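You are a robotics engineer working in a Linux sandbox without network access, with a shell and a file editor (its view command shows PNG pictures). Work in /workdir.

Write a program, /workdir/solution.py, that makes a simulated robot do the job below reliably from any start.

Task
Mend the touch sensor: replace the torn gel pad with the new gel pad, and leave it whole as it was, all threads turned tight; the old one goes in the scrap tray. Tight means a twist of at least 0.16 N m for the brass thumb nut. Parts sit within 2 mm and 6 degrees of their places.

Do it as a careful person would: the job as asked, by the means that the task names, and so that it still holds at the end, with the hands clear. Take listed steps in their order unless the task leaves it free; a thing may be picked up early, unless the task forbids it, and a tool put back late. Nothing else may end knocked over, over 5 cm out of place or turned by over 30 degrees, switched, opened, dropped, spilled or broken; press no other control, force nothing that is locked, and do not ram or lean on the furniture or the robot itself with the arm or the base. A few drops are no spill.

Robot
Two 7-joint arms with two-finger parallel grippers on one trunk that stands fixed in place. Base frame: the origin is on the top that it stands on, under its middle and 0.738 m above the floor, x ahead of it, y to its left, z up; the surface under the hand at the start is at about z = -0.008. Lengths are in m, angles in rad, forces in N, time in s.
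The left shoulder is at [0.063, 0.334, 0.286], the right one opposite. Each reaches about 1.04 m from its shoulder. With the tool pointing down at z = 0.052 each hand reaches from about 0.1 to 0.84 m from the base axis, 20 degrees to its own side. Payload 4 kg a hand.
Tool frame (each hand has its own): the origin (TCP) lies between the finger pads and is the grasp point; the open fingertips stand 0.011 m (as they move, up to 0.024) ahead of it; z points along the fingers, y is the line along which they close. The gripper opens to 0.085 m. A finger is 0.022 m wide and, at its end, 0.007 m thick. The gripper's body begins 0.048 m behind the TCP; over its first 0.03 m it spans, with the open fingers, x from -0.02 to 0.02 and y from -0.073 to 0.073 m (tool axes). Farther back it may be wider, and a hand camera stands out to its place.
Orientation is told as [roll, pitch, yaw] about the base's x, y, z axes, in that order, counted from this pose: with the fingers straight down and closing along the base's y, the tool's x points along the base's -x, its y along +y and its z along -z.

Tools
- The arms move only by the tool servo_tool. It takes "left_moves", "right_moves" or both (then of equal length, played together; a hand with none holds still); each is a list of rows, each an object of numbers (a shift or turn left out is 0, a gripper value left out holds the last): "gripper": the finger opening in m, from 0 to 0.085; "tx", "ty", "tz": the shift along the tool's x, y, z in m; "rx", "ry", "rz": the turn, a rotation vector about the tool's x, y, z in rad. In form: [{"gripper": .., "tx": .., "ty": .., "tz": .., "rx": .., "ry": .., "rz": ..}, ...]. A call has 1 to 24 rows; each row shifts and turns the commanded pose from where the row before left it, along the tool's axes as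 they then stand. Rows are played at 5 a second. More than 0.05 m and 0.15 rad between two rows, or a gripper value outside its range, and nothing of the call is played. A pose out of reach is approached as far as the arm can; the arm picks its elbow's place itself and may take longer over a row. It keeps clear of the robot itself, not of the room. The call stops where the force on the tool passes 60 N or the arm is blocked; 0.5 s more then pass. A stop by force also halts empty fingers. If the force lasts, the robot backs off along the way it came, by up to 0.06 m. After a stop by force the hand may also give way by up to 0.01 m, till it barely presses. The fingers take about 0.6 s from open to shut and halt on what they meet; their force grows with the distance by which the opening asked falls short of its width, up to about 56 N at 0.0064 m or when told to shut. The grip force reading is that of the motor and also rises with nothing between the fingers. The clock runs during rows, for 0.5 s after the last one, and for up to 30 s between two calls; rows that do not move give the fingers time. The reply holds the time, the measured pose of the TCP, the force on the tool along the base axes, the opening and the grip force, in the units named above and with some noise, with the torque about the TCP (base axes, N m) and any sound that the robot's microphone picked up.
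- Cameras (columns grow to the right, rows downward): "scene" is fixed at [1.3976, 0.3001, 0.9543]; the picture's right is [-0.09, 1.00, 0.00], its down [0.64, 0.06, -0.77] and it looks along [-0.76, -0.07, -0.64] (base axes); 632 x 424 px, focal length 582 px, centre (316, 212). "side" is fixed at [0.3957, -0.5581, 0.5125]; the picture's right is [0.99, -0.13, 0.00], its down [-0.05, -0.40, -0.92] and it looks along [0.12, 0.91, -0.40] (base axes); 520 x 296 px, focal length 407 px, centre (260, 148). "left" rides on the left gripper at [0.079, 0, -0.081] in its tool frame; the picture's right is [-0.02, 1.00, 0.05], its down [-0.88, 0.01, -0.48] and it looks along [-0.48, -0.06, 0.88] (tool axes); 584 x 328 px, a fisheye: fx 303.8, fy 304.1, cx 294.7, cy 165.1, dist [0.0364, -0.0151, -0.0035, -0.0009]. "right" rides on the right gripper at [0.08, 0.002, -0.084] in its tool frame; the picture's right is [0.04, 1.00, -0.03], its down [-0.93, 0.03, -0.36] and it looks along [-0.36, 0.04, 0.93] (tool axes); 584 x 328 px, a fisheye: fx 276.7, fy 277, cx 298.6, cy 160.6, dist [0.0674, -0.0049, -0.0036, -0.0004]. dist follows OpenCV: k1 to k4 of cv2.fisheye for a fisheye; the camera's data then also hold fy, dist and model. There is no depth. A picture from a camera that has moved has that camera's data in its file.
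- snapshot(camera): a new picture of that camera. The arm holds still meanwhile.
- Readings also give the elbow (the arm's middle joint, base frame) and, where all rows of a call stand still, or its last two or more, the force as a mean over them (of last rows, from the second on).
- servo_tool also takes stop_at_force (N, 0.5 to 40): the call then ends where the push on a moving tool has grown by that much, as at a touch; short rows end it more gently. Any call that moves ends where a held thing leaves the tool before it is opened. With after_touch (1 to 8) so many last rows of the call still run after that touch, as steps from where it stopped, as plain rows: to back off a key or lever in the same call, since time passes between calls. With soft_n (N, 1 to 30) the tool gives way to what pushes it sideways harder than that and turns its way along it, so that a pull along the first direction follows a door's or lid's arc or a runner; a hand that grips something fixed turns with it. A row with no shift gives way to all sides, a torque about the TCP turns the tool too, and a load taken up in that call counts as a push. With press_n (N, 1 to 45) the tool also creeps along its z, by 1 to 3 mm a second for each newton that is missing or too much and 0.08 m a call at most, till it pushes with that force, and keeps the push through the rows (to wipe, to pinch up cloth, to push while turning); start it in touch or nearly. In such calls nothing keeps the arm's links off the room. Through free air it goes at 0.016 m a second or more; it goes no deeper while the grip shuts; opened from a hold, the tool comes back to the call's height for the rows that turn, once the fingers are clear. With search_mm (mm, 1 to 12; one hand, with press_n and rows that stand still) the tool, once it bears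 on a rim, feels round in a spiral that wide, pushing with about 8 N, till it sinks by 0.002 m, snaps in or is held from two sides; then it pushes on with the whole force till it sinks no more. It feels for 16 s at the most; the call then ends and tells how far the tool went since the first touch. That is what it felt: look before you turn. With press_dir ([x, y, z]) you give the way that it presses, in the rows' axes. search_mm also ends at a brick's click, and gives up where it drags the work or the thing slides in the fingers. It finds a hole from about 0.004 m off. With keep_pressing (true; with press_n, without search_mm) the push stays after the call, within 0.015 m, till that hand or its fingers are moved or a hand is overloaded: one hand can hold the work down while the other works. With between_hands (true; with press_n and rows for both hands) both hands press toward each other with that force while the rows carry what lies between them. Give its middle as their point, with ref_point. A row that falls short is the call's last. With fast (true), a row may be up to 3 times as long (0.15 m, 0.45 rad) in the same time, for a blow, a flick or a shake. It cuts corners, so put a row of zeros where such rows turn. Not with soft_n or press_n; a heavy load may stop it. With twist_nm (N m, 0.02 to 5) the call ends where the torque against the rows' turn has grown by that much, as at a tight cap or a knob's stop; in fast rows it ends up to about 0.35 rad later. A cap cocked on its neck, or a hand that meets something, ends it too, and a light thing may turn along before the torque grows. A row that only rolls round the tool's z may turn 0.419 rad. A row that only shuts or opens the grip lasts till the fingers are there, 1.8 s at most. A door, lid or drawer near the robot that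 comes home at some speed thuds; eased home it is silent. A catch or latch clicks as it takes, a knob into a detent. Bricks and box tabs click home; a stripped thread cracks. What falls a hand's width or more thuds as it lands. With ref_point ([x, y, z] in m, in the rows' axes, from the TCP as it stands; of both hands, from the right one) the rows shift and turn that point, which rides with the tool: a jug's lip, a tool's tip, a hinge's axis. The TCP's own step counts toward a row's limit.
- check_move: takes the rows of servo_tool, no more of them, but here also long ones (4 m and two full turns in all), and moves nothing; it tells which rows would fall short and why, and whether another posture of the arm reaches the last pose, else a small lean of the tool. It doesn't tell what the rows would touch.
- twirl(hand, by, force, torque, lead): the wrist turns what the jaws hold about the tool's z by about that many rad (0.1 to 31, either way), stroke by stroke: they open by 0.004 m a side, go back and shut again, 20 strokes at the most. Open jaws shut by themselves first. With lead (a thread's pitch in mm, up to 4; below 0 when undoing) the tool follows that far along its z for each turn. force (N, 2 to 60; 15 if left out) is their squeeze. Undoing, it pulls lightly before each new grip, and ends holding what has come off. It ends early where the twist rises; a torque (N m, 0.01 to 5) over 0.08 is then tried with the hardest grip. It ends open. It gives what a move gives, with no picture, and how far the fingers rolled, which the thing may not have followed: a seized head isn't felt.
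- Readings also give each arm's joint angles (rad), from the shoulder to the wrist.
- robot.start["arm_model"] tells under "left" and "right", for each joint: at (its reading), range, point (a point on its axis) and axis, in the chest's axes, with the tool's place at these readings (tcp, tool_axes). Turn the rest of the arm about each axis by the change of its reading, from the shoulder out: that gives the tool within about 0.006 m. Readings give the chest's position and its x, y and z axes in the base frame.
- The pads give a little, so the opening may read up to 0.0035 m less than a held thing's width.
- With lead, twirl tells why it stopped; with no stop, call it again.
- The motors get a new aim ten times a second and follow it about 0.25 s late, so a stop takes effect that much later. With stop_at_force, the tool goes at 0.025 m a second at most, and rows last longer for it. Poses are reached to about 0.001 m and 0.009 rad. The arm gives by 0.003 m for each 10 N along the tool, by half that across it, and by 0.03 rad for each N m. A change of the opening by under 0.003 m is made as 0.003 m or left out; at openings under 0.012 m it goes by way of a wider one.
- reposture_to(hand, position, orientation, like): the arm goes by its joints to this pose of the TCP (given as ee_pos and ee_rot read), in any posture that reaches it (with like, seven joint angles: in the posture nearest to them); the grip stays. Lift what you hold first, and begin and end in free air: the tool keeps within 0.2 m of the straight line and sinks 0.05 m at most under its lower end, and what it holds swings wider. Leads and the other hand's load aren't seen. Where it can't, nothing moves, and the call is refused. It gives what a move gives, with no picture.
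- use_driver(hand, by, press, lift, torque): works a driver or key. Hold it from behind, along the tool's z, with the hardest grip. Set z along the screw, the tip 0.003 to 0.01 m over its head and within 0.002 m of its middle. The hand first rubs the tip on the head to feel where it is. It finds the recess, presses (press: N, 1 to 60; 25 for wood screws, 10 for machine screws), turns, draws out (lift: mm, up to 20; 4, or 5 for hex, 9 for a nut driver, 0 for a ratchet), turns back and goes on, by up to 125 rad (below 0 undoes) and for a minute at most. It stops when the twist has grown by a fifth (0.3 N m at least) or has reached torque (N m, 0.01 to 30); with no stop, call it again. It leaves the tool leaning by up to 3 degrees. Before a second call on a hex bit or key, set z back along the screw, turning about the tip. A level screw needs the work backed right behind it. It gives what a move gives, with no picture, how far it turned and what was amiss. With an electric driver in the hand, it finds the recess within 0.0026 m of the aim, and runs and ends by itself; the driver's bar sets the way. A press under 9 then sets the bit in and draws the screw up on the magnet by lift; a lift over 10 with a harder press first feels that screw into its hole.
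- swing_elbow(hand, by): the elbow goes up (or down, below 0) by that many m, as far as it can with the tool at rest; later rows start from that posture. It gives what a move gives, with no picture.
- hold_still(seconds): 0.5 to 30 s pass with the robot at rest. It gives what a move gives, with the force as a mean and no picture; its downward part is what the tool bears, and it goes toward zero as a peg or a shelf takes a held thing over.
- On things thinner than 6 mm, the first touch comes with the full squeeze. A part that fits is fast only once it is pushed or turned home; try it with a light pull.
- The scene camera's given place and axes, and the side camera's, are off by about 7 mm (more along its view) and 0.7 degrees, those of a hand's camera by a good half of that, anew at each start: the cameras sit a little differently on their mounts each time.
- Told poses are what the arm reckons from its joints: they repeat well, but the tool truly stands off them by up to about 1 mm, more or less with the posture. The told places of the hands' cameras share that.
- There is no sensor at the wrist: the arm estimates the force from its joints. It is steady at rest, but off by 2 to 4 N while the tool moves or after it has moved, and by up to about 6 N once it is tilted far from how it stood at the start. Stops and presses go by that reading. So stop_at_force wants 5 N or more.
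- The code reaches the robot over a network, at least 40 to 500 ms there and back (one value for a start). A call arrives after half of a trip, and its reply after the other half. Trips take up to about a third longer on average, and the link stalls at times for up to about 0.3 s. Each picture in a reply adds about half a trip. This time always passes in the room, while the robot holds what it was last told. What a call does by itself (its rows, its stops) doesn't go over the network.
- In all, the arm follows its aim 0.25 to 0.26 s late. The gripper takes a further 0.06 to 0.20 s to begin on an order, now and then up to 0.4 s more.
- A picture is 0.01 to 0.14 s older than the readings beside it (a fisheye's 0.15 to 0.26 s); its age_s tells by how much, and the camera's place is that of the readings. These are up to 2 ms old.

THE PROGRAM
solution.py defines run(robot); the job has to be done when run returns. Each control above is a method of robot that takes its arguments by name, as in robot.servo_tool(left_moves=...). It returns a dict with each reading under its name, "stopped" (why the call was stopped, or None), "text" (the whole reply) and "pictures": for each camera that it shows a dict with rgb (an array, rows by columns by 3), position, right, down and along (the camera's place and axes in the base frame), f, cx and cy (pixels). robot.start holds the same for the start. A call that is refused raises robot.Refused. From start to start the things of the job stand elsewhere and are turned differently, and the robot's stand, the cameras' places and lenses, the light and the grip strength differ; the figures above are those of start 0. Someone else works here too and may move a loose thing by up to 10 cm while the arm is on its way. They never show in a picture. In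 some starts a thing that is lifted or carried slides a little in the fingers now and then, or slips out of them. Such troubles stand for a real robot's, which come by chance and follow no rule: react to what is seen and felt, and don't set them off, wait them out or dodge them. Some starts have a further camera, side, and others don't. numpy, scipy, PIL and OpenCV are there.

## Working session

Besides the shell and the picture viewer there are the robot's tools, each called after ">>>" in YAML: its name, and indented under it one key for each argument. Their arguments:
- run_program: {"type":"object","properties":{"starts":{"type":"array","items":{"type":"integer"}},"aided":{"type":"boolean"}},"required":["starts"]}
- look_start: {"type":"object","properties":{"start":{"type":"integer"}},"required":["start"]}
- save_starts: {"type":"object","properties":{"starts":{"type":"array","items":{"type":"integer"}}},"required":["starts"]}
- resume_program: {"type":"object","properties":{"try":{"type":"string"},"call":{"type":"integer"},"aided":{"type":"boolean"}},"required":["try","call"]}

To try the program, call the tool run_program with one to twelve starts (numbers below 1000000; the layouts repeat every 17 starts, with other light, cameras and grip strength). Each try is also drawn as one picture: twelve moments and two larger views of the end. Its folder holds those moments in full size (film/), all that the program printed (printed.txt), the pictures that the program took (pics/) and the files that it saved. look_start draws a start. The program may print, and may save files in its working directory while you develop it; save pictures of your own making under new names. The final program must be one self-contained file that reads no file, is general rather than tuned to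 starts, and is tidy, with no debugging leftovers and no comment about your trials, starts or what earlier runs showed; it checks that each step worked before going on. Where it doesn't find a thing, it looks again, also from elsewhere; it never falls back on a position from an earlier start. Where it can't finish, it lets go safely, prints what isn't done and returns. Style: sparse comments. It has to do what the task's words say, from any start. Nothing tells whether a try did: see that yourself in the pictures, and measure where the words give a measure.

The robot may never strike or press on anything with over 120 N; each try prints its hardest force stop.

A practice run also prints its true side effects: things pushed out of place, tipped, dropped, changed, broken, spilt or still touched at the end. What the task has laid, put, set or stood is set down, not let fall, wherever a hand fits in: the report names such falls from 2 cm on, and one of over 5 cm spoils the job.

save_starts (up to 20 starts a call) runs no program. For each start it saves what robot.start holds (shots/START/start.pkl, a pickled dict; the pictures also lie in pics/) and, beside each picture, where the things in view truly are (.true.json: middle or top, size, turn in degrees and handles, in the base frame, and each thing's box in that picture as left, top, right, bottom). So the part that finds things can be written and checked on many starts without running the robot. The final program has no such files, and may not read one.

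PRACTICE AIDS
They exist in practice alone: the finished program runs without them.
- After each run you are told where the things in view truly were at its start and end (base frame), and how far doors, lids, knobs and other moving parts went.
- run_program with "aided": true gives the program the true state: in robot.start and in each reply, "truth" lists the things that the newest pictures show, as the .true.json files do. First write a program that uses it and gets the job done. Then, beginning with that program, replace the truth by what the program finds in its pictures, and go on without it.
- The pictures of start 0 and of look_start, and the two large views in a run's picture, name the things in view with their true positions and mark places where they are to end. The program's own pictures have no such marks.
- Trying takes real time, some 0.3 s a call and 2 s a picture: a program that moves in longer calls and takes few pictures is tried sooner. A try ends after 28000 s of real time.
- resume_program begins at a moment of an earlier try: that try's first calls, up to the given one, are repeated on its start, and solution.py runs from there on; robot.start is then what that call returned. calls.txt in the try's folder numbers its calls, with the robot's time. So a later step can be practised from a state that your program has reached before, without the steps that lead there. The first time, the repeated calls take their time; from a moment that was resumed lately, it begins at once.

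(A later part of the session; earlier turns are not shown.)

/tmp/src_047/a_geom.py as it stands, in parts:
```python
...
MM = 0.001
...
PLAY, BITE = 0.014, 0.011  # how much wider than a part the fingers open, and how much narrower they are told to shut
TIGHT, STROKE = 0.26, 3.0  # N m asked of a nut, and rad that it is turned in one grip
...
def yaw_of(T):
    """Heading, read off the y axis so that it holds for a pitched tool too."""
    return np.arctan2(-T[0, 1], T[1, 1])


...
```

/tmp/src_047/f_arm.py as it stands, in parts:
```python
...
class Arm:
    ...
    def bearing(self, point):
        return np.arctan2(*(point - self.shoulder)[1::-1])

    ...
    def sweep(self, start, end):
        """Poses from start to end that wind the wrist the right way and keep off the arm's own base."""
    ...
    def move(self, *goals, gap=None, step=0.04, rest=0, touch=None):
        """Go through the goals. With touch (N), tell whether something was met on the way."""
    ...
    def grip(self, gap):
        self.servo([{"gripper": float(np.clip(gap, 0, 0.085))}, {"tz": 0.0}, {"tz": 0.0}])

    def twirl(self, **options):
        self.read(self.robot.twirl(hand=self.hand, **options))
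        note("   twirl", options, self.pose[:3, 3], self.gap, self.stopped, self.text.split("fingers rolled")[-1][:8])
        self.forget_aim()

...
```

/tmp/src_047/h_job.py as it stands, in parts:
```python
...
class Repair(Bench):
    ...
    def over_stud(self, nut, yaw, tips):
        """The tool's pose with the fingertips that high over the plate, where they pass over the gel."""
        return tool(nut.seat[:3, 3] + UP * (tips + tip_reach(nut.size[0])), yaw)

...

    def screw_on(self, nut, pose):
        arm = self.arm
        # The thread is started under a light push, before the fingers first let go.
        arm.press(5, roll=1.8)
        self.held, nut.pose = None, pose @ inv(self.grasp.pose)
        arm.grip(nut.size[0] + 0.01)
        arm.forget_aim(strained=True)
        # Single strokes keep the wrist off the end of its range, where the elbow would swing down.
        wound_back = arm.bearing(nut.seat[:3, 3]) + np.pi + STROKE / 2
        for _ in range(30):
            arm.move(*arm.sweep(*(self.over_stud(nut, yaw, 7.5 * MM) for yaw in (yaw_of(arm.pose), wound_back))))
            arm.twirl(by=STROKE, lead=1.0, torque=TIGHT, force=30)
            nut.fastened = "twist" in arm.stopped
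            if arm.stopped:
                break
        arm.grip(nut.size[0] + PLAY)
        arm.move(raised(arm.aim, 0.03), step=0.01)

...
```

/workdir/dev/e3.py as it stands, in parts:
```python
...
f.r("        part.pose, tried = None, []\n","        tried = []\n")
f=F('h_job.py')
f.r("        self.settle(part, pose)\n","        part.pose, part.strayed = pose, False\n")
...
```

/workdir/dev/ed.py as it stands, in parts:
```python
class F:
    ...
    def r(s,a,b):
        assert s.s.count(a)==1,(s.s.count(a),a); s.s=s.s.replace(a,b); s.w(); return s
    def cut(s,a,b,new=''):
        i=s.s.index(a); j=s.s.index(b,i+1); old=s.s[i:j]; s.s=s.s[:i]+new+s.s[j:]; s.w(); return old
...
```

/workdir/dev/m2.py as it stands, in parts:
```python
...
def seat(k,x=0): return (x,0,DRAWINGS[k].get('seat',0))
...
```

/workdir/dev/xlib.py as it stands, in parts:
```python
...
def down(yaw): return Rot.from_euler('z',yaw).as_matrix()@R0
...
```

```bash
cd /workdir; cat src/f_arm.py; cat dev/ed.py; cat dev/tw.py
```

```text
# ---------------------------------------------------------------- the arms

def rows_along(poses):
    steps = [inv(A) @ B for A, B in zip(poses, poses[1:])]
    return [dict(zip(("tx", "ty", "tz", "rx", "ry", "rz"), map(float, [*S[:3, 3], *turn_of(S)]))) for S in steps]


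class Arm:
    WRIST = np.array([0, 0, -0.31])
    UPPER_ARM, FOREARM = 0.42, 0.314
    BEHIND_HAND = np.vstack([lattice(box(0.03, 0.035, -0.11, -0.065, x=0.085), 0.015),
                             lattice(box(0.048, 0.048, -0.25, -0.1), 0.04),
                             lattice(box(0.065, 0.065, -0.37, -0.25), 0.05)])

    def __init__(self, robot, hand):
        self.robot, self.hand = robot, hand
        model = robot.start["arm_model"][hand]
        self.shoulder = np.add(robot.start["chest position"], [*model["point"][0][:2], model["point"][1][2]])
        self.sense = np.sign(model["axis"][0][2])
        self.snapped = False
        self.read(robot.start)
        self.forget_aim()
        self.mount = inv(self.pose) @ View(robot.start["pictures"][hand]).told
        self.fix = np.eye(4)
        self.home, self.stowed = self.bearing(apply(self.pose, self.WRIST)), False

    def read(self, reply):
        keys = "ee_pos", "ee_rot", "finger_gap", "grasp_force", "joint angles", "elbow"
        position, angles, self.gap, self.squeeze, self.joints, self.elbow = (reply[f"{self.hand}_{k}"] for k in keys)
        self.pose = frame(position, Rotation.from_euler("xyz", angles).as_rotvec()) @ FINGERS_DOWN
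        self.stopped, self.text = reply["stopped"] or "", reply["text"]
        self.dropped = "left the tool" in self.stopped
        self.snapped |= "snap" in self.text

    def forget_aim(self, strained=False):
        """Go on from the measured pose. Under strain the commanded one lies elsewhere, as the next move shows."""
        self.aim, self.readings = self.pose, 0 if strained else 1

    def bearing(self, point):
        return np.arctan2(*(point - self.shoulder)[1::-1])

    def twist(self, pose):
        """The wrist's roll, from the middle of its range."""
        return wrap(yaw_of(pose) - self.bearing(apply(pose, self.WRIST)) - np.pi)

    def strain(self, pose):
        """How awkward a pose is: twisted, leaning, far, near, or with a straight wrist. Infinite if out of reach."""
        if pose[2, 2] > -0.4 or abs(slant_of(pose)) > 0.95:
            return np.inf
        wrist, twist = apply(pose, self.WRIST) - self.shoulder, self.twist(pose)
        span, radius = norm(wrist), norm(wrist[:2])
        if not 0.26 + 0.03 * (pose[2, 2] > -0.75) < span < 0.71 or radius < 0.17 or abs(twist) > 2.4:
            return np.inf
        forearm = np.arcsin(wrist[2] / span) - np.arccos(
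            (self.FOREARM ** 2 + span ** 2 - self.UPPER_ARM ** 2) / (2 * self.FOREARM * span))
        out = np.array([*wrist[:2] / radius, 0])
        along, under = np.cos(forearm) * out + np.sin(forearm) * UP, np.sin(forearm) * out - np.cos(forearm) * UP
        x, y, z = pose[:3, :3].T
        bend = np.arccos(min(1, along @ z))
        swivel = abs(np.arctan2(out[0] * z[1] - out[1] * z[0], under @ z))
        roll = abs(twist + wrap(np.arctan2(along @ y, along @ x) - twist))
        if not 0.1 < bend < 1.7 + min(0.25, pose[2, 3]) or swivel > 1.2 + min(1, bend) or roll > 2.7:
            return np.inf
        return (0.5 * twist ** 2 + 3 * abs(lean_of(pose)) + 6 * abs(slant_of(pose)) + 2 * max(0, swivel - 1)
                + 30 * max(0, span - 0.66) + 8 * max(0, 0.4 - bend) + 8 * max(0, roll - 2.4))

    def raise_elbow(self, slack=0.3):
        wrist = apply(self.pose, self.WRIST) - self.shoulder
        upright, plane = np.cross(wrist, UP), np.cross(wrist, self.elbow - self.shoulder)
        if upright @ plane < np.cos(slack) * norm(upright) * norm(plane):
            before = self.pose
            self.read(self.robot.swing_elbow(hand=self.hand, by=0.3))
            note(norm((before - self.pose)[:3, 3]) > 0.002 and ("   elbow moved the tool", (before - self.pose)[:3, 3]))
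            self.forget_aim()

    def sweep(self, start, end):
        """Poses from start to end that wind the wrist the right way and keep off the arm's own base."""
        roll = self.sense * self.joints[6]
        a, b = ([*(apply(T, self.WRIST) - self.shoulder), self.twist(T), lean_of(T), slant_of(T)]
                for T in (start, end))
        a[3] = roll + wrap(a[3] - roll)
        count = min(16, int(max(apart(start, end) / 0.039, norm(np.subtract(a, b)[3:]) / 0.25)) + 1)
        nearest, poses = min(0.3, norm(a[:2]), norm(b[:2])), []
        for x, y, z, twist, lean, slant in np.linspace(a, b, count + 1)[1:-1]:
            out = max(1, nearest / np.hypot(x, y))
            wrist = self.shoulder + [x * out, y * out, z]
            poses.append(tool(wrist, self.bearing(wrist) + np.pi + twist, lean, slant) @ frame(-self.WRIST))
        return [start, *poses, end]

    def can_follow(self, poses):
        try:
            reply = self.robot.check_move(**{f"{self.hand}_moves": rows_along([self.aim, *poses])})
        except self.robot.Refused:
            return False
        note("short" in reply["text"] and ("   check", reply["text"][:150], poses[-1][:3, 3]))
        return "short" not in reply["text"]

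    def servo(self, rows, **options):
        self.read(self.robot.servo_tool(**{f"{self.hand}_moves": rows}, **options))
        if self.stopped:
            self.forget_aim()

    def move(self, *goals, gap=None, step=0.04, rest=0, touch=None):
        """Go through the goals. With touch (N), tell whether something was met on the way."""
        path = [self.aim]
        for goal in goals:
            start, change = path[-1], inv(path[-1]) @ goal
            count = int(np.ceil(max(norm(change[:3, 3]) / step, norm(turn_of(change)) / 0.135, 0.1)))
            path += [between(start, goal, (k + 1) / count) for k in range(count)]
        path += path[-1:] * rest
        for first in range(1, len(path), 24):
            piece = path[first:first + 24]
            rows = rows_along([self.aim, *piece])
            if gap is not None:
                rows[0]["gripper"] = float(gap)
            self.aim = piece[-1]
            self.servo(rows, **({"stop_at_force": touch} if touch else {}))
            if touch and "force" in self.stopped:
                return True
            if self.stopped:
                raise Trouble(self.stopped)
            self.check_aim(2 if touch else 1)
            if not touch:
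                # Rows add to the commanded pose, which the readings only scatter around.
                self.readings += 1
                self.aim = between(self.aim, self.pose, 1 / min(self.readings, 12))
        return False

    def check_aim(self, slack):
        miss = inv(self.aim) @ self.pose
        if self.readings and max(norm(miss[:3, 3]) / (4 * MM), norm(turn_of(miss)) / 0.028) > slack:
            self.forget_aim(strained=True)
            note("   miss", miss[:3, 3], turn_of(miss))
            raise Trouble("the arm fell short")

    def touch_down(self, goal, step=2 * MM, beyond=0.012, early=MM):
        """Sink to the goal and beyond until something bears the tool; a stop that comes early must repeat."""
        for _ in range(4):
            before = self.pose[2, 3]
            if not self.move(raised(goal, -beyond), step=step, touch=7):
                return False
            note("   touch at", round((self.pose - goal)[2, 3] / MM, 1), np.round((self.pose - goal)[:2, 3] / MM, 1))
            if not goal[2, 3] + early < self.pose[2, 3] < before - MM:
                break
        return True

    def press(self, force, roll=0.0, **options):
        self.servo([{"rz": roll / 8}] * 8, press_n=force, **options)
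        note("   press", force, options, self.pose[:3, 3], self.stopped[28:70], self.text.split("first touch")[1:])
        self.forget_aim(strained=not self.stopped)

    def pull_up(self, rise, tries):
        """Rise slowly, and aim higher while something holds the tool back; tells whether it got away."""
        enough = self.pose[2, 3] + 0.6 * rise
        for _ in range(tries):
            self.servo(rows_along([raised(self.aim, dz) for dz in np.linspace(0, rise, 13)]) + [{"tz": 0.0}] * 4)
            if self.stopped or self.pose[2, 3] > enough:
                break
        note("   pull", (self.pose[2, 3] - enough + 0.6 * rise) / MM, self.stopped, self.text.split(self.hand + "_contact_force")[1][:24])
        self.forget_aim(strained=not self.stopped)
        if self.dropped:
            raise Trouble(self.stopped)
        return self.pose[2, 3] > enough

    def grip(self, gap):
        self.servo([{"gripper": float(np.clip(gap, 0, 0.085))}, {"tz": 0.0}, {"tz": 0.0}])

    def twirl(self, **options):
        self.read(self.robot.twirl(hand=self.hand, **options))
        note("   twirl", options, self.pose[:3, 3], self.gap, self.stopped, self.text.split("fingers rolled")[-1][:8])
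        self.forget_aim()

    def reposture(self, radius, height, lean):
        """Untwist the arm, with the wrist at that radius and height; tells whether there was a way."""
        if self.pose[2, 3] < 0.4:
            with suppress(Trouble):
                self.move(at_height(self.aim, 0.42))
        present = self.bearing(apply(self.pose, self.WRIST))
        for bearing in (*np.linspace(present, self.home, 4), self.home + 0.25, self.home - 0.25):
            wrist = apply(level(self.shoulder * [1, 1, 0], bearing), (radius, 0, height))
            pose = tool(wrist, bearing + np.pi, lean) @ frame(-self.WRIST)
            with suppress(self.robot.Refused):
                self.read(self.robot.reposture_to(
                    hand=self.hand, position=pose[:3, 3].tolist(),
                    orientation=Rotation.from_matrix((pose @ FINGERS_DOWN)[:3, :3]).as_euler("xyz").tolist(),
                    like=[float(self.sense * bearing), 0.2, 0.0, 1.2, 0.0, 1.2, 0.0]))
                note("   reposture", self.hand, self.joints, self.stopped)
                self.forget_aim()
                return True
        return False

    def stow(self):
        self.stowed = self.stowed or self.reposture(0.2, 0.9, 1.2)

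    def unstow(self):
        self.reposture(0.38, 0.73, 0.2)
        self.stowed = False

    def untangle(self):
        """Undo a flip of the shoulder or the wrist."""
        if max(abs(self.joints[2]), abs(self.joints[4])) > 1.6 or self.joints[5] < 0:
            self.unstow()

    def view(self):
        return View(self.robot.snapshot(camera=self.hand)["pictures"][self.hand], self)


class F:
    def __init__(s,n): s.p='/workdir/src/'+n; s.s=open(s.p).read()
    def r(s,a,b):
        assert s.s.count(a)==1,(s.s.count(a),a); s.s=s.s.replace(a,b); s.w(); return s
    def cut(s,a,b,new=''):
        i=s.s.index(a); j=s.s.index(b,i+1); old=s.s[i:j]; s.s=s.s[:i]+new+s.s[j:]; s.w(); return old
    def w(s): open(s.p,'w').write(s.s)
import pickle,sys
for run in sys.argv[1:]:
    calls=pickle.load(open(f'/workdir/runs/{run}/rec.pkl','rb')); print(run)
    idx=[n for n,(name,k,r) in enumerate(calls) if name=='twirl' and k['by']>0]
    for i,n in enumerate(idx):
        if any(calls[m][2]['stopped'] for m in idx[i:i+3]):
            r=calls[n][2]; h=calls[n][1]['hand']
            extra=[l for l in r['text'].split('\n') if not l.startswith(('left_','right_','chest','t:'))]
            print(' ',n,'dt %.1f'%(r['t']-calls[n-1][2]['t']),'yaw %.2f>%.2f'%(calls[n-1][2][h+'_ee_rot'][2],r[h+'_ee_rot'][2]),r[h+'_moment'],r[h+'_finger_gap'],extra)
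```

```bash
cd /workdir; ls runs | tail -30; for d in runs/049_* runs/050_*; do echo $d; tail -25 $d/printed.txt | cut -c1-220; done; sed -n 1,30p src/a_geom.py
```

```text
043_start3056
044_start218
044_start219
044_start220
044_start221
044_start222
044_start223
044_start224
044_start225
044_start226
044_start227
044_start228
044_start229
045_start226
046_start226
046_start230
046_start231
046_start232
046_start233
046_start234
046_start235
046_start236
046_start237
046_start238
046_start240
046_start243
047_start226
048_start226
049_start243
050_start243
runs/049_start243
as left -23.0
std 0.26 back 0.5 ['0.192'] angle -12.0 the twist at the wri
std 0.26 back 0.9 ['0.716'] angle -10.0 the twist at the wri
std 0.26 back 1.3 ['1.326'] angle -21.0 the twist at the wri
std 0.26 back 1.7 ['1.204'] angle -14.0 the twist at the wri
std 0.26 back 2.1 ['2.112'] angle -25.0 the twist at the wri
std 0.26 back 2.5 ['2.112'] angle -20.0 the twist at the wri
std 0.26 back 2.9 ['2.391'] angle -13.0 the twist at the wri
std 0.26 back 3.1 ['3.002', '0.017'] angle -11.0 the twist at the wri
std 0.26 back 3.2 ['3.002', '0.035'] angle -11.0 the twist at the wri
std 0.26 back 3.3 ['3.002', '0.192'] angle -10.0 the twist at the wri
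std 0.16 back 0.9 ['0.716'] angle -7.0 the twist at the wri
std 0.16 back 1.7 ['1.623'] angle -7.0 the twist at the wri
std 0.16 back 2.5 ['2.391'] angle -8.0 the twist at the wri
cal [(31.0, 0.0), (None, 0.0), (27.0, -0.09), (None, -0.02), (24.0, -0.02), (None, 0.01), (20.0, 0.07), (None, 0.02), (17.0, 0.04), (None, -0.03), (14.0, -0.05), (None, 0.09), (10.0, 0.01), (None, 0.08), (7.0, 0.13), (No
cal [(15.0, -0.02), (None, 0.0), (12.0, 0.05), (None, 0.12), (9.0, 0.04), (None, 0.1), (5.0, 0.08), (None, 0.08), (2.0, 0.0), (None, 0.04), (-2.0, -0.06), (None, 0.09), (-5.0, -0.13), (None, 0.09), (-8.0, -0.21), (None, 
cal [(2.0, 0.01), (None, -0.06), (-2.0, -0.02), (None, 0.3), (-5.0, 0.17), (None, 0.17), (-8.0, 0.09), (None, 0.31), (-11.0, -0.02), (None, -0.01), (-14.0, 0.37), (None, -0.28), (-17.0, 0.36), (None, 0.28), (-19.0, 0.29)
cal [(2.0, 0.01), (None, -0.15), (-2.0, 0.05), (None, 0.11), (-5.0, 0.25), (None, -0.15), (-8.0, 0.25), (None, -0.03), (-11.0, 0.01), (None, 0.18), (-14.0, 0.4), (None, 0.12), (-17.0, -0.09), (None, 0.37), (-19.0, 0.32),
over 0.35 the twist at the wrist rose to the torque asked for False -34.0
over 0.5 the twist at the wrist rose to the torque asked for False -39.0
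over 0.7 the twist at the wrist rose to the torque asked for False -51.0
over 1.0 the twist at the wrist rose to the torque asked for False -56.0
runs/050_start243
as left -23.0
0.7 [(0.26, '0.489', 'the twist', False, -24.0), (0.5, '0.017', 'the twist', False, -27.0)]
0.9 [(0.26, '0.541', 'the twist', False, -11.0), (0.5, '0.017', 'the twist', False, -28.0)]
1.1 [(0.26, '0.733', 'the twist', False, -11.0), (0.5, '0.122', 'the twist', False, -37.0)]
1.3 [(0.26, '0.716', 'the twist', False, -11.0), (0.5, '0.262', 'the twist', False, -40.0)]
1.7 [(0.26, '1.204', 'the twist', False, -23.0), (0.5, '0.017', 'the twist', False, -27.0)]
2.1 [(0.26, '1.606', 'the twist', False, -12.0), (0.5, '0.175', 'the twist', False, -31.0)]
0.8 [(0.26, '0.367', 'the twist', False, -13.0), (0.5, '0.017', 'the twist', False, -27.0)]
1.0 [(0.26, '0.559', 'the twist', False, -11.0), (0.5, '0.017', 'the twist', False, -23.0)]
(0.7, '0.017', 'the twist', False, -34.0)
(1.0, '0.262', 'the twist', False, -45.0)
(1.3, '1.501', '-', False, -64.0)
(1.6, '1.501', '-', False, -68.0)
(2.0, '1.501', '-', False, -72.0)
(3.0, '1.501', '-', False, -74.0)
"""Replace the gel pad of the touch sensor."""
import heapq
import itertools
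from collections import namedtuple
from contextlib import contextmanager, suppress

import cv2
import numpy as np
from scipy import ndimage
from scipy.spatial.transform import Rotation

MM = 0.001
UP = np.array([0.0, 0.0, 1.0])
FINGERS_DOWN = np.diag([-1.0, 1.0, -1.0, 1.0])
TALLEST, TALLEST_LOOSE = 0.29, 0.075
PLAY, BITE = 0.014, 0.011  # how much wider than a part the fingers open, and how much narrower they are told to shut
TIGHT, STROKE = 0.26, 3.0  # N m asked of a nut, and rad that it is turned in one grip


class Trouble(Exception):
    """A step went wrong, and may be tried again."""


class Lost(Exception):
    """The job cannot go on."""


# ---------------------------------------------------------------- geometry

def frame(position=(0, 0, 0), turn=(0, 0, 0)):
```

```bash
cd /workdir/dev; cat > /tmp/e1.py <<'EOF'
from ed import F
F('a_geom.py').r('TIGHT, STROKE = 0.26, 3.0  # N m asked of a nut, and rad that it is turned in one grip',
 'SNUG, TIGHT = 0.26, 0.5  # N m asked of a nut as it is run down, and to finish\nSTROKE = 3.0  # rad that a nut is turned in one grip')
f=F('h_job.py')
f.r('''    def screw_on(self, nut, pose):
''','''    def stroke(self, nut, by, torque, force):
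        """Turn the nut on in one grip; tells whether it resisted with that torque."""
        arm = self.arm
        # Single strokes keep the wrist off the end of its range, where the elbow would swing down.
        wound_back = arm.bearing(nut.seat[:3, 3]) + np.pi + STROKE / 2
        arm.move(*arm.sweep(*(self.over_stud(nut, yaw, 7.5 * MM) for yaw in (yaw_of(arm.pose), wound_back))))
        arm.twirl(by=by, lead=1.0, torque=torque, force=force)
        return "twist" in arm.stopped

    def screw_on(self, nut, pose):
''')
f.cut('''        # Single strokes keep the wrist off the end of its range, where the elbow would swing down.
        wound_back = arm.bearing(nut.seat[:3, 3]) + np.pi + STROKE / 2
        for _ in range(30):''','        arm.grip(nut.size[0] + PLAY)\n','''        for _ in range(30):
            snug = self.stroke(nut, STROKE, SNUG, 30)
            if arm.stopped:
                break
        # Poor pads slip short of the finishing torque; the nut must then resist the lower one again.
        nut.fastened = snug and any(self.stroke(nut, 1.0, torque, 60) for torque in (TIGHT, SNUG))
''')
EOF
PYTHONPATH=. python3 /tmp/e1.py; cd ..; sed -n 248,282p src/h_job.py; python3 dev/build.py; python3 dev/lint.py
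```

```text
                arm.forget_aim(strained=True)
            arm.move(self.over_stud(nut, yaw_of(arm.pose), 5.5 * MM))
        raise Trouble("it did not come off its stud")

    def stroke(self, nut, by, torque, force):
        """Turn the nut on in one grip; tells whether it resisted with that torque."""
        arm = self.arm
        # Single strokes keep the wrist off the end of its range, where the elbow would swing down.
        wound_back = arm.bearing(nut.seat[:3, 3]) + np.pi + STROKE / 2
        arm.move(*arm.sweep(*(self.over_stud(nut, yaw, 7.5 * MM) for yaw in (yaw_of(arm.pose), wound_back))))
        arm.twirl(by=by, lead=1.0, torque=torque, force=force)
        return "twist" in arm.stopped

    def screw_on(self, nut, pose):
        arm = self.arm
        # The thread is started under a light push, before the fingers first let go.
        arm.press(5, roll=1.8)
        self.held, nut.pose = None, pose @ inv(self.grasp.pose)
        arm.grip(nut.size[0] + 0.01)
        arm.forget_aim(strained=True)
        for _ in range(30):
            snug = self.stroke(nut, STROKE, SNUG, 30)
            if arm.stopped:
                break
        # Poor pads slip short of the finishing torque; the nut must then resist the lower one again.
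        nut.fastened = snug and any(self.stroke(nut, 1.0, torque, 60) for torque in (TIGHT, SNUG))
        arm.grip(nut.size[0] + PLAY)
        arm.move(raised(arm.aim, 0.03), step=0.01)

    # ------------------------------------------------------------ the steps

    def free_hand(self):
        """Set down whatever is still held, and rise."""
        arm, part = self.arm, self.held
        if not self.table:
1841 lines
```

>>> run_program:
  starts: [226,239,241,242,244,245,246,247,248,249,250,251]

```text
start 226: the program ran to its end; ended at 1600 s after 463 calls; force stops 0; side effects: none; picture: runs/051_start226/film.png
truly, at the start (base frame, m): new gel pad middle [0.549, 0.465, 0.006], turned 112.0 degrees; dust hood middle [0.447, 0.285, 0.076], turned 47.0 degrees; scrap tray top [0.368, 0.054, -0.002], turned 71.0 degrees; leaflet middle [0.304, 0.542, 0.135], turned 49.0 degrees; scrap tray middle [0.368, 0.054, 0.008], turned 71.0 degrees
truly, at the end (base frame, m): new gel pad middle [0.447, 0.285, 0.06], turned -133.0 degrees; dust hood middle [0.447, 0.285, 0.076], turned 47.0 degrees; torn gel pad middle [0.368, 0.054, 0.01], turned -49.0 degrees; scrap tray top [0.369, 0.054, -0.002], turned 71.0 degrees
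The sensor is mended, and the torn pad is in the scrap tray.
wall 1840

start 239: the program ran to its end; ended at 1352 s after 417 calls; force stops 0; side effects: none; picture: runs/051_start239/film.png
truly, at the start (base frame, m): new gel pad middle [0.652, 0.484, 0.007], turned 101.0 degrees; dust hood middle [0.554, 0.3, 0.078], turned 48.0 degrees; scrap tray top [0.421, 0.086, -0.002], turned 47.0 degrees; leaflet middle [0.385, 0.497, 0.132], turned 57.0 degrees; scrap tray middle [0.421, 0.086, 0.008], turned 47.0 degrees
truly, at the end (base frame, m): new gel pad middle [0.555, 0.3, 0.061], turned 48.0 degrees; dust hood middle [0.554, 0.3, 0.078], turned 48.0 degrees; torn gel pad middle [0.419, 0.087, 0.011], turned -43.0 degrees; scrap tray top [0.421, 0.086, -0.002], turned 47.0 degrees
The sensor is mended, and the torn pad is in the scrap tray.
wall 1516

start 241: the program ran to its end; ended at 1320 s after 425 calls; force stops 0; side effects: none; picture: runs/051_start241/film.png
truly, at the start (base frame, m): new gel pad middle [0.745, 0.341, 0.003], turned 66.0 degrees; dust hood middle [0.59, 0.299, 0.068], turned 41.0 degrees; scrap tray top [0.405, 0.148, -0.004], turned 48.0 degrees; leaflet middle [0.419, 0.45, 0.131], turned 41.0 degrees; scrap tray middle [0.405, 0.148, 0.007], turned 48.0 degrees
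truly, at the end (base frame, m): new gel pad middle [0.589, 0.299, 0.053], turned 41.0 degrees; dust hood middle [0.59, 0.299, 0.068], turned 41.0 degrees; torn gel pad middle [0.404, 0.147, 0.008], turned -42.0 degrees; scrap tray top [0.405, 0.148, -0.004], turned 48.0 degrees
The sensor is mended, and the torn pad is in the scrap tray.
wall 1584

start 242: the program ran to its end; ended at 1546 s after 455 calls; force stops 0; side effects: none; picture: runs/051_start242/film.png
truly, at the start (base frame, m): new gel pad middle [0.601, 0.404, 0.004], turned 54.0 degrees; dust hood middle [0.486, 0.305, 0.068], turned 46.0 degrees; scrap tray top [0.331, 0.193, -0.004], turned 11.0 degrees; leaflet middle [0.362, 0.569, 0.131], turned 41.0 degrees; scrap tray middle [0.331, 0.193, 0.007], turned 11.0 degrees
truly, at the end (base frame, m): new gel pad middle [0.486, 0.306, 0.053], turned 46.0 degrees; dust hood middle [0.486, 0.305, 0.068], turned 46.0 degrees; torn gel pad middle [0.331, 0.193, 0.008], turned -18.0 degrees; scrap tray top [0.331, 0.193, -0.004], turned 11.0 degrees
The sensor is mended, and the torn pad is in the scrap tray.
wall 1814

start 244: the program ran to its end; ended at 1318 s after 426 calls; force stops 0; side effects: none; picture: runs/051_start244/film.png
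truly, at the start (base frame, m): new gel pad middle [0.672, 0.23, 0.006], turned -131.0 degrees; dust hood middle [0.541, 0.237, 0.07], turned 41.0 degrees; scrap tray top [0.397, 0.063, -0.001], turned 49.0 degrees; leaflet middle [0.4, 0.517, 0.119], turned 56.0 degrees; scrap tray middle [0.397, 0.063, 0.009], turned 49.0 degrees
truly, at the end (base frame, m): new gel pad middle [0.542, 0.237, 0.055], turned -138.0 degrees; dust hood middle [0.541, 0.237, 0.07], turned 41.0 degrees; torn gel pad middle [0.396, 0.062, 0.01], turned -41.0 degrees; scrap tray top [0.397, 0.063, -0.001], turned 49.0 degrees
The sensor is mended, and the torn pad is in the scrap tray.
wall 1543

start 245: the program ran to its end; ended at 1615 s after 495 calls; force stops 0; side effects: none; picture: runs/051_start245/film.png
truly, at the start (base frame, m): new gel pad middle [0.622, 0.4, 0.01], turned 143.0 degrees; dust hood middle [0.52, 0.268, 0.083], turned 52.0 degrees; scrap tray top [0.458, 0.053, 0.001], turned 71.0 degrees; scrap tray middle [0.458, 0.053, 0.011], turned 71.0 degrees; leaflet middle [0.387, 0.527, 0.137], turned 61.0 degrees
truly, at the end (base frame, m): new gel pad middle [0.52, 0.268, 0.066], turned -128.0 degrees; dust hood middle [0.52, 0.268, 0.083], turned 51.0 degrees; torn gel pad middle [0.457, 0.054, 0.014], turned -49.0 degrees; scrap tray top [0.458, 0.053, 0.001], turned 71.0 degrees
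second thumb nut: the fingers missed it
The sensor is mended, and the torn pad is in the scrap tray.
wall 1874

start 246: the program ran to its end; ended at 1528 s after 446 calls; force stops 0; side effects: none; picture: runs/051_start246/film.png
truly, at the start (base frame, m): new gel pad middle [0.727, 0.504, 0.007], turned -15.0 degrees; dust hood middle [0.547, 0.422, 0.074], turned 51.0 degrees; scrap tray top [0.492, 0.221, -0.001], turned 50.0 degrees; leaflet middle [0.264, 0.556, 0.139], turned 44.0 degrees; scrap tray middle [0.492, 0.221, 0.009], turned 50.0 degrees
truly, at the end (base frame, m): new gel pad middle [0.546, 0.422, 0.058], turned 51.0 degrees; dust hood middle [0.547, 0.422, 0.074], turned 51.0 degrees; torn gel pad middle [0.493, 0.22, 0.011], turned -10.0 degrees; scrap tray top [0.492, 0.221, -0.001], turned 50.0 degrees
The sensor is mended, and the torn pad is in the scrap tray.
wall 1739

start 247: the program ran to its end; ended at 1703 s after 523 calls; force stops 0; side effects: none; picture: runs/051_start247/film.png
truly, at the start (base frame, m): new gel pad middle [0.776, 0.506, 0.002], turned -173.0 degrees; dust hood middle [0.651, 0.345, 0.067], turned 41.0 degrees; scrap tray top [0.501, 0.148, -0.006], turned 18.0 degrees; leaflet middle [0.432, 0.485, 0.126], turned 30.0 degrees; scrap tray middle [0.501, 0.148, 0.004], turned 18.0 degrees
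truly, at the end (base frame, m): new gel pad middle [0.651, 0.344, 0.052], turned -139.0 degrees; dust hood middle [0.651, 0.345, 0.067], turned 41.0 degrees; torn gel pad middle [0.514, 0.108, 0.006], turned -17.0 degrees; scrap tray top [0.513, 0.108, -0.006], turned 13.0 degrees
clamp plate: stopped in row 6 (left hand): the held thing left the tool; the commanded pose is now the measured one
clamp plate: stopped in row 10 (left hand): the held thing left the tool; the commanded pose is now the measured one
The sensor is mended, and the torn pad is in the scrap tray.
wall 1983

start 248: the program ran to its end; ended at 1394 s after 436 calls; force stops 0; side effects: none; picture: runs/051_start248/film.png
truly, at the start (base frame, m): new gel pad middle [0.527, 0.596, 0.008], turned 78.0 degrees; dust hood middle [0.575, 0.415, 0.083], turned 52.0 degrees; scrap tray top [0.433, 0.23, -0.001], turned 55.0 degrees; leaflet middle [0.344, 0.618, 0.137], turned 61.0 degrees; scrap tray middle [0.433, 0.23, 0.009], turned 55.0 degrees
truly, at the end (base frame, m): new gel pad middle [0.576, 0.416, 0.065], turned 52.0 degrees; dust hood middle [0.575, 0.415, 0.083], turned 52.0 degrees; torn gel pad middle [0.433, 0.23, 0.012], turned -5.0 degrees; scrap tray top [0.433, 0.23, -0.001], turned 55.0 degrees
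The sensor is mended, and the torn pad is in the scrap tray.
wall 1663

start 249: the program ran to its end; ended at 1297 s after 447 calls; force stops 0; side effects: none; picture: runs/051_start249/film.png
truly, at the start (base frame, m): new gel pad middle [0.274, -0.577, 0.01], turned 60.0 degrees; dust hood middle [0.336, -0.449, 0.076], turned -46.0 degrees; scrap tray top [0.196, -0.259, 0.002], turned -70.0 degrees; leaflet middle [0.546, -0.274, 0.124], turned -56.0 degrees; scrap tray middle [0.196, -0.259, 0.012], turned -70.0 degrees
truly, at the end (base frame, m): new gel pad middle [0.337, -0.449, 0.061], turned -47.0 degrees; dust hood middle [0.336, -0.449, 0.076], turned -46.0 degrees; torn gel pad middle [0.197, -0.257, 0.014], turned 21.0 degrees; scrap tray top [0.196, -0.259, 0.002], turned -70.0 degrees
clamp plate: stopped in row 7 (right hand): the held thing left the tool; the commanded pose is now the measured one
The sensor is mended, and the torn pad is in the scrap tray.
wall 1517

start 250: the program ran to its end; ended at 1663 s after 452 calls; force stops 0; side effects: none; picture: runs/051_start250/film.png
truly, at the start (base frame, m): new gel pad middle [0.594, 0.458, 0.007], turned -108.0 degrees; dust hood middle [0.597, 0.287, 0.081], turned 40.0 degrees; scrap tray top [0.436, 0.18, -0.003], turned 52.0 degrees; leaflet middle [0.373, 0.511, 0.133], turned 31.0 degrees; scrap tray middle [0.436, 0.18, 0.008], turned 52.0 degrees
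truly, at the end (base frame, m): new gel pad middle [0.597, 0.288, 0.064], turned -140.0 degrees; dust hood middle [0.597, 0.287, 0.081], turned 40.0 degrees; torn gel pad middle [0.437, 0.18, 0.011], turned -8.0 degrees; scrap tray top [0.436, 0.18, -0.003], turned 52.0 degrees
The sensor is mended, and the torn pad is in the scrap tray.
wall 1953

start 251: the program ran to its end; ended at 1428 s after 435 calls; force stops 0; side effects: none; picture: runs/051_start251/film.png
truly, at the start (base frame, m): new gel pad middle [0.71, 0.489, 0.009], turned 81.0 degrees; dust hood middle [0.609, 0.386, 0.083], turned 45.0 degrees; scrap tray top [0.54, 0.197, 0.0], turned 37.0 degrees; leaflet middle [0.328, 0.507, 0.139], turned 30.0 degrees; scrap tray middle [0.54, 0.197, 0.011], turned 37.0 degrees
truly, at the end (base frame, m): new gel pad middle [0.609, 0.385, 0.066], turned 45.0 degrees; dust hood middle [0.609, 0.386, 0.083], turned 45.0 degrees; torn gel pad middle [0.54, 0.197, 0.013], turned -22.0 degrees; scrap tray top [0.54, 0.197, 0.0], turned 37.0 degrees
The sensor is mended, and the torn pad is in the scrap tray.
wall 1595
```

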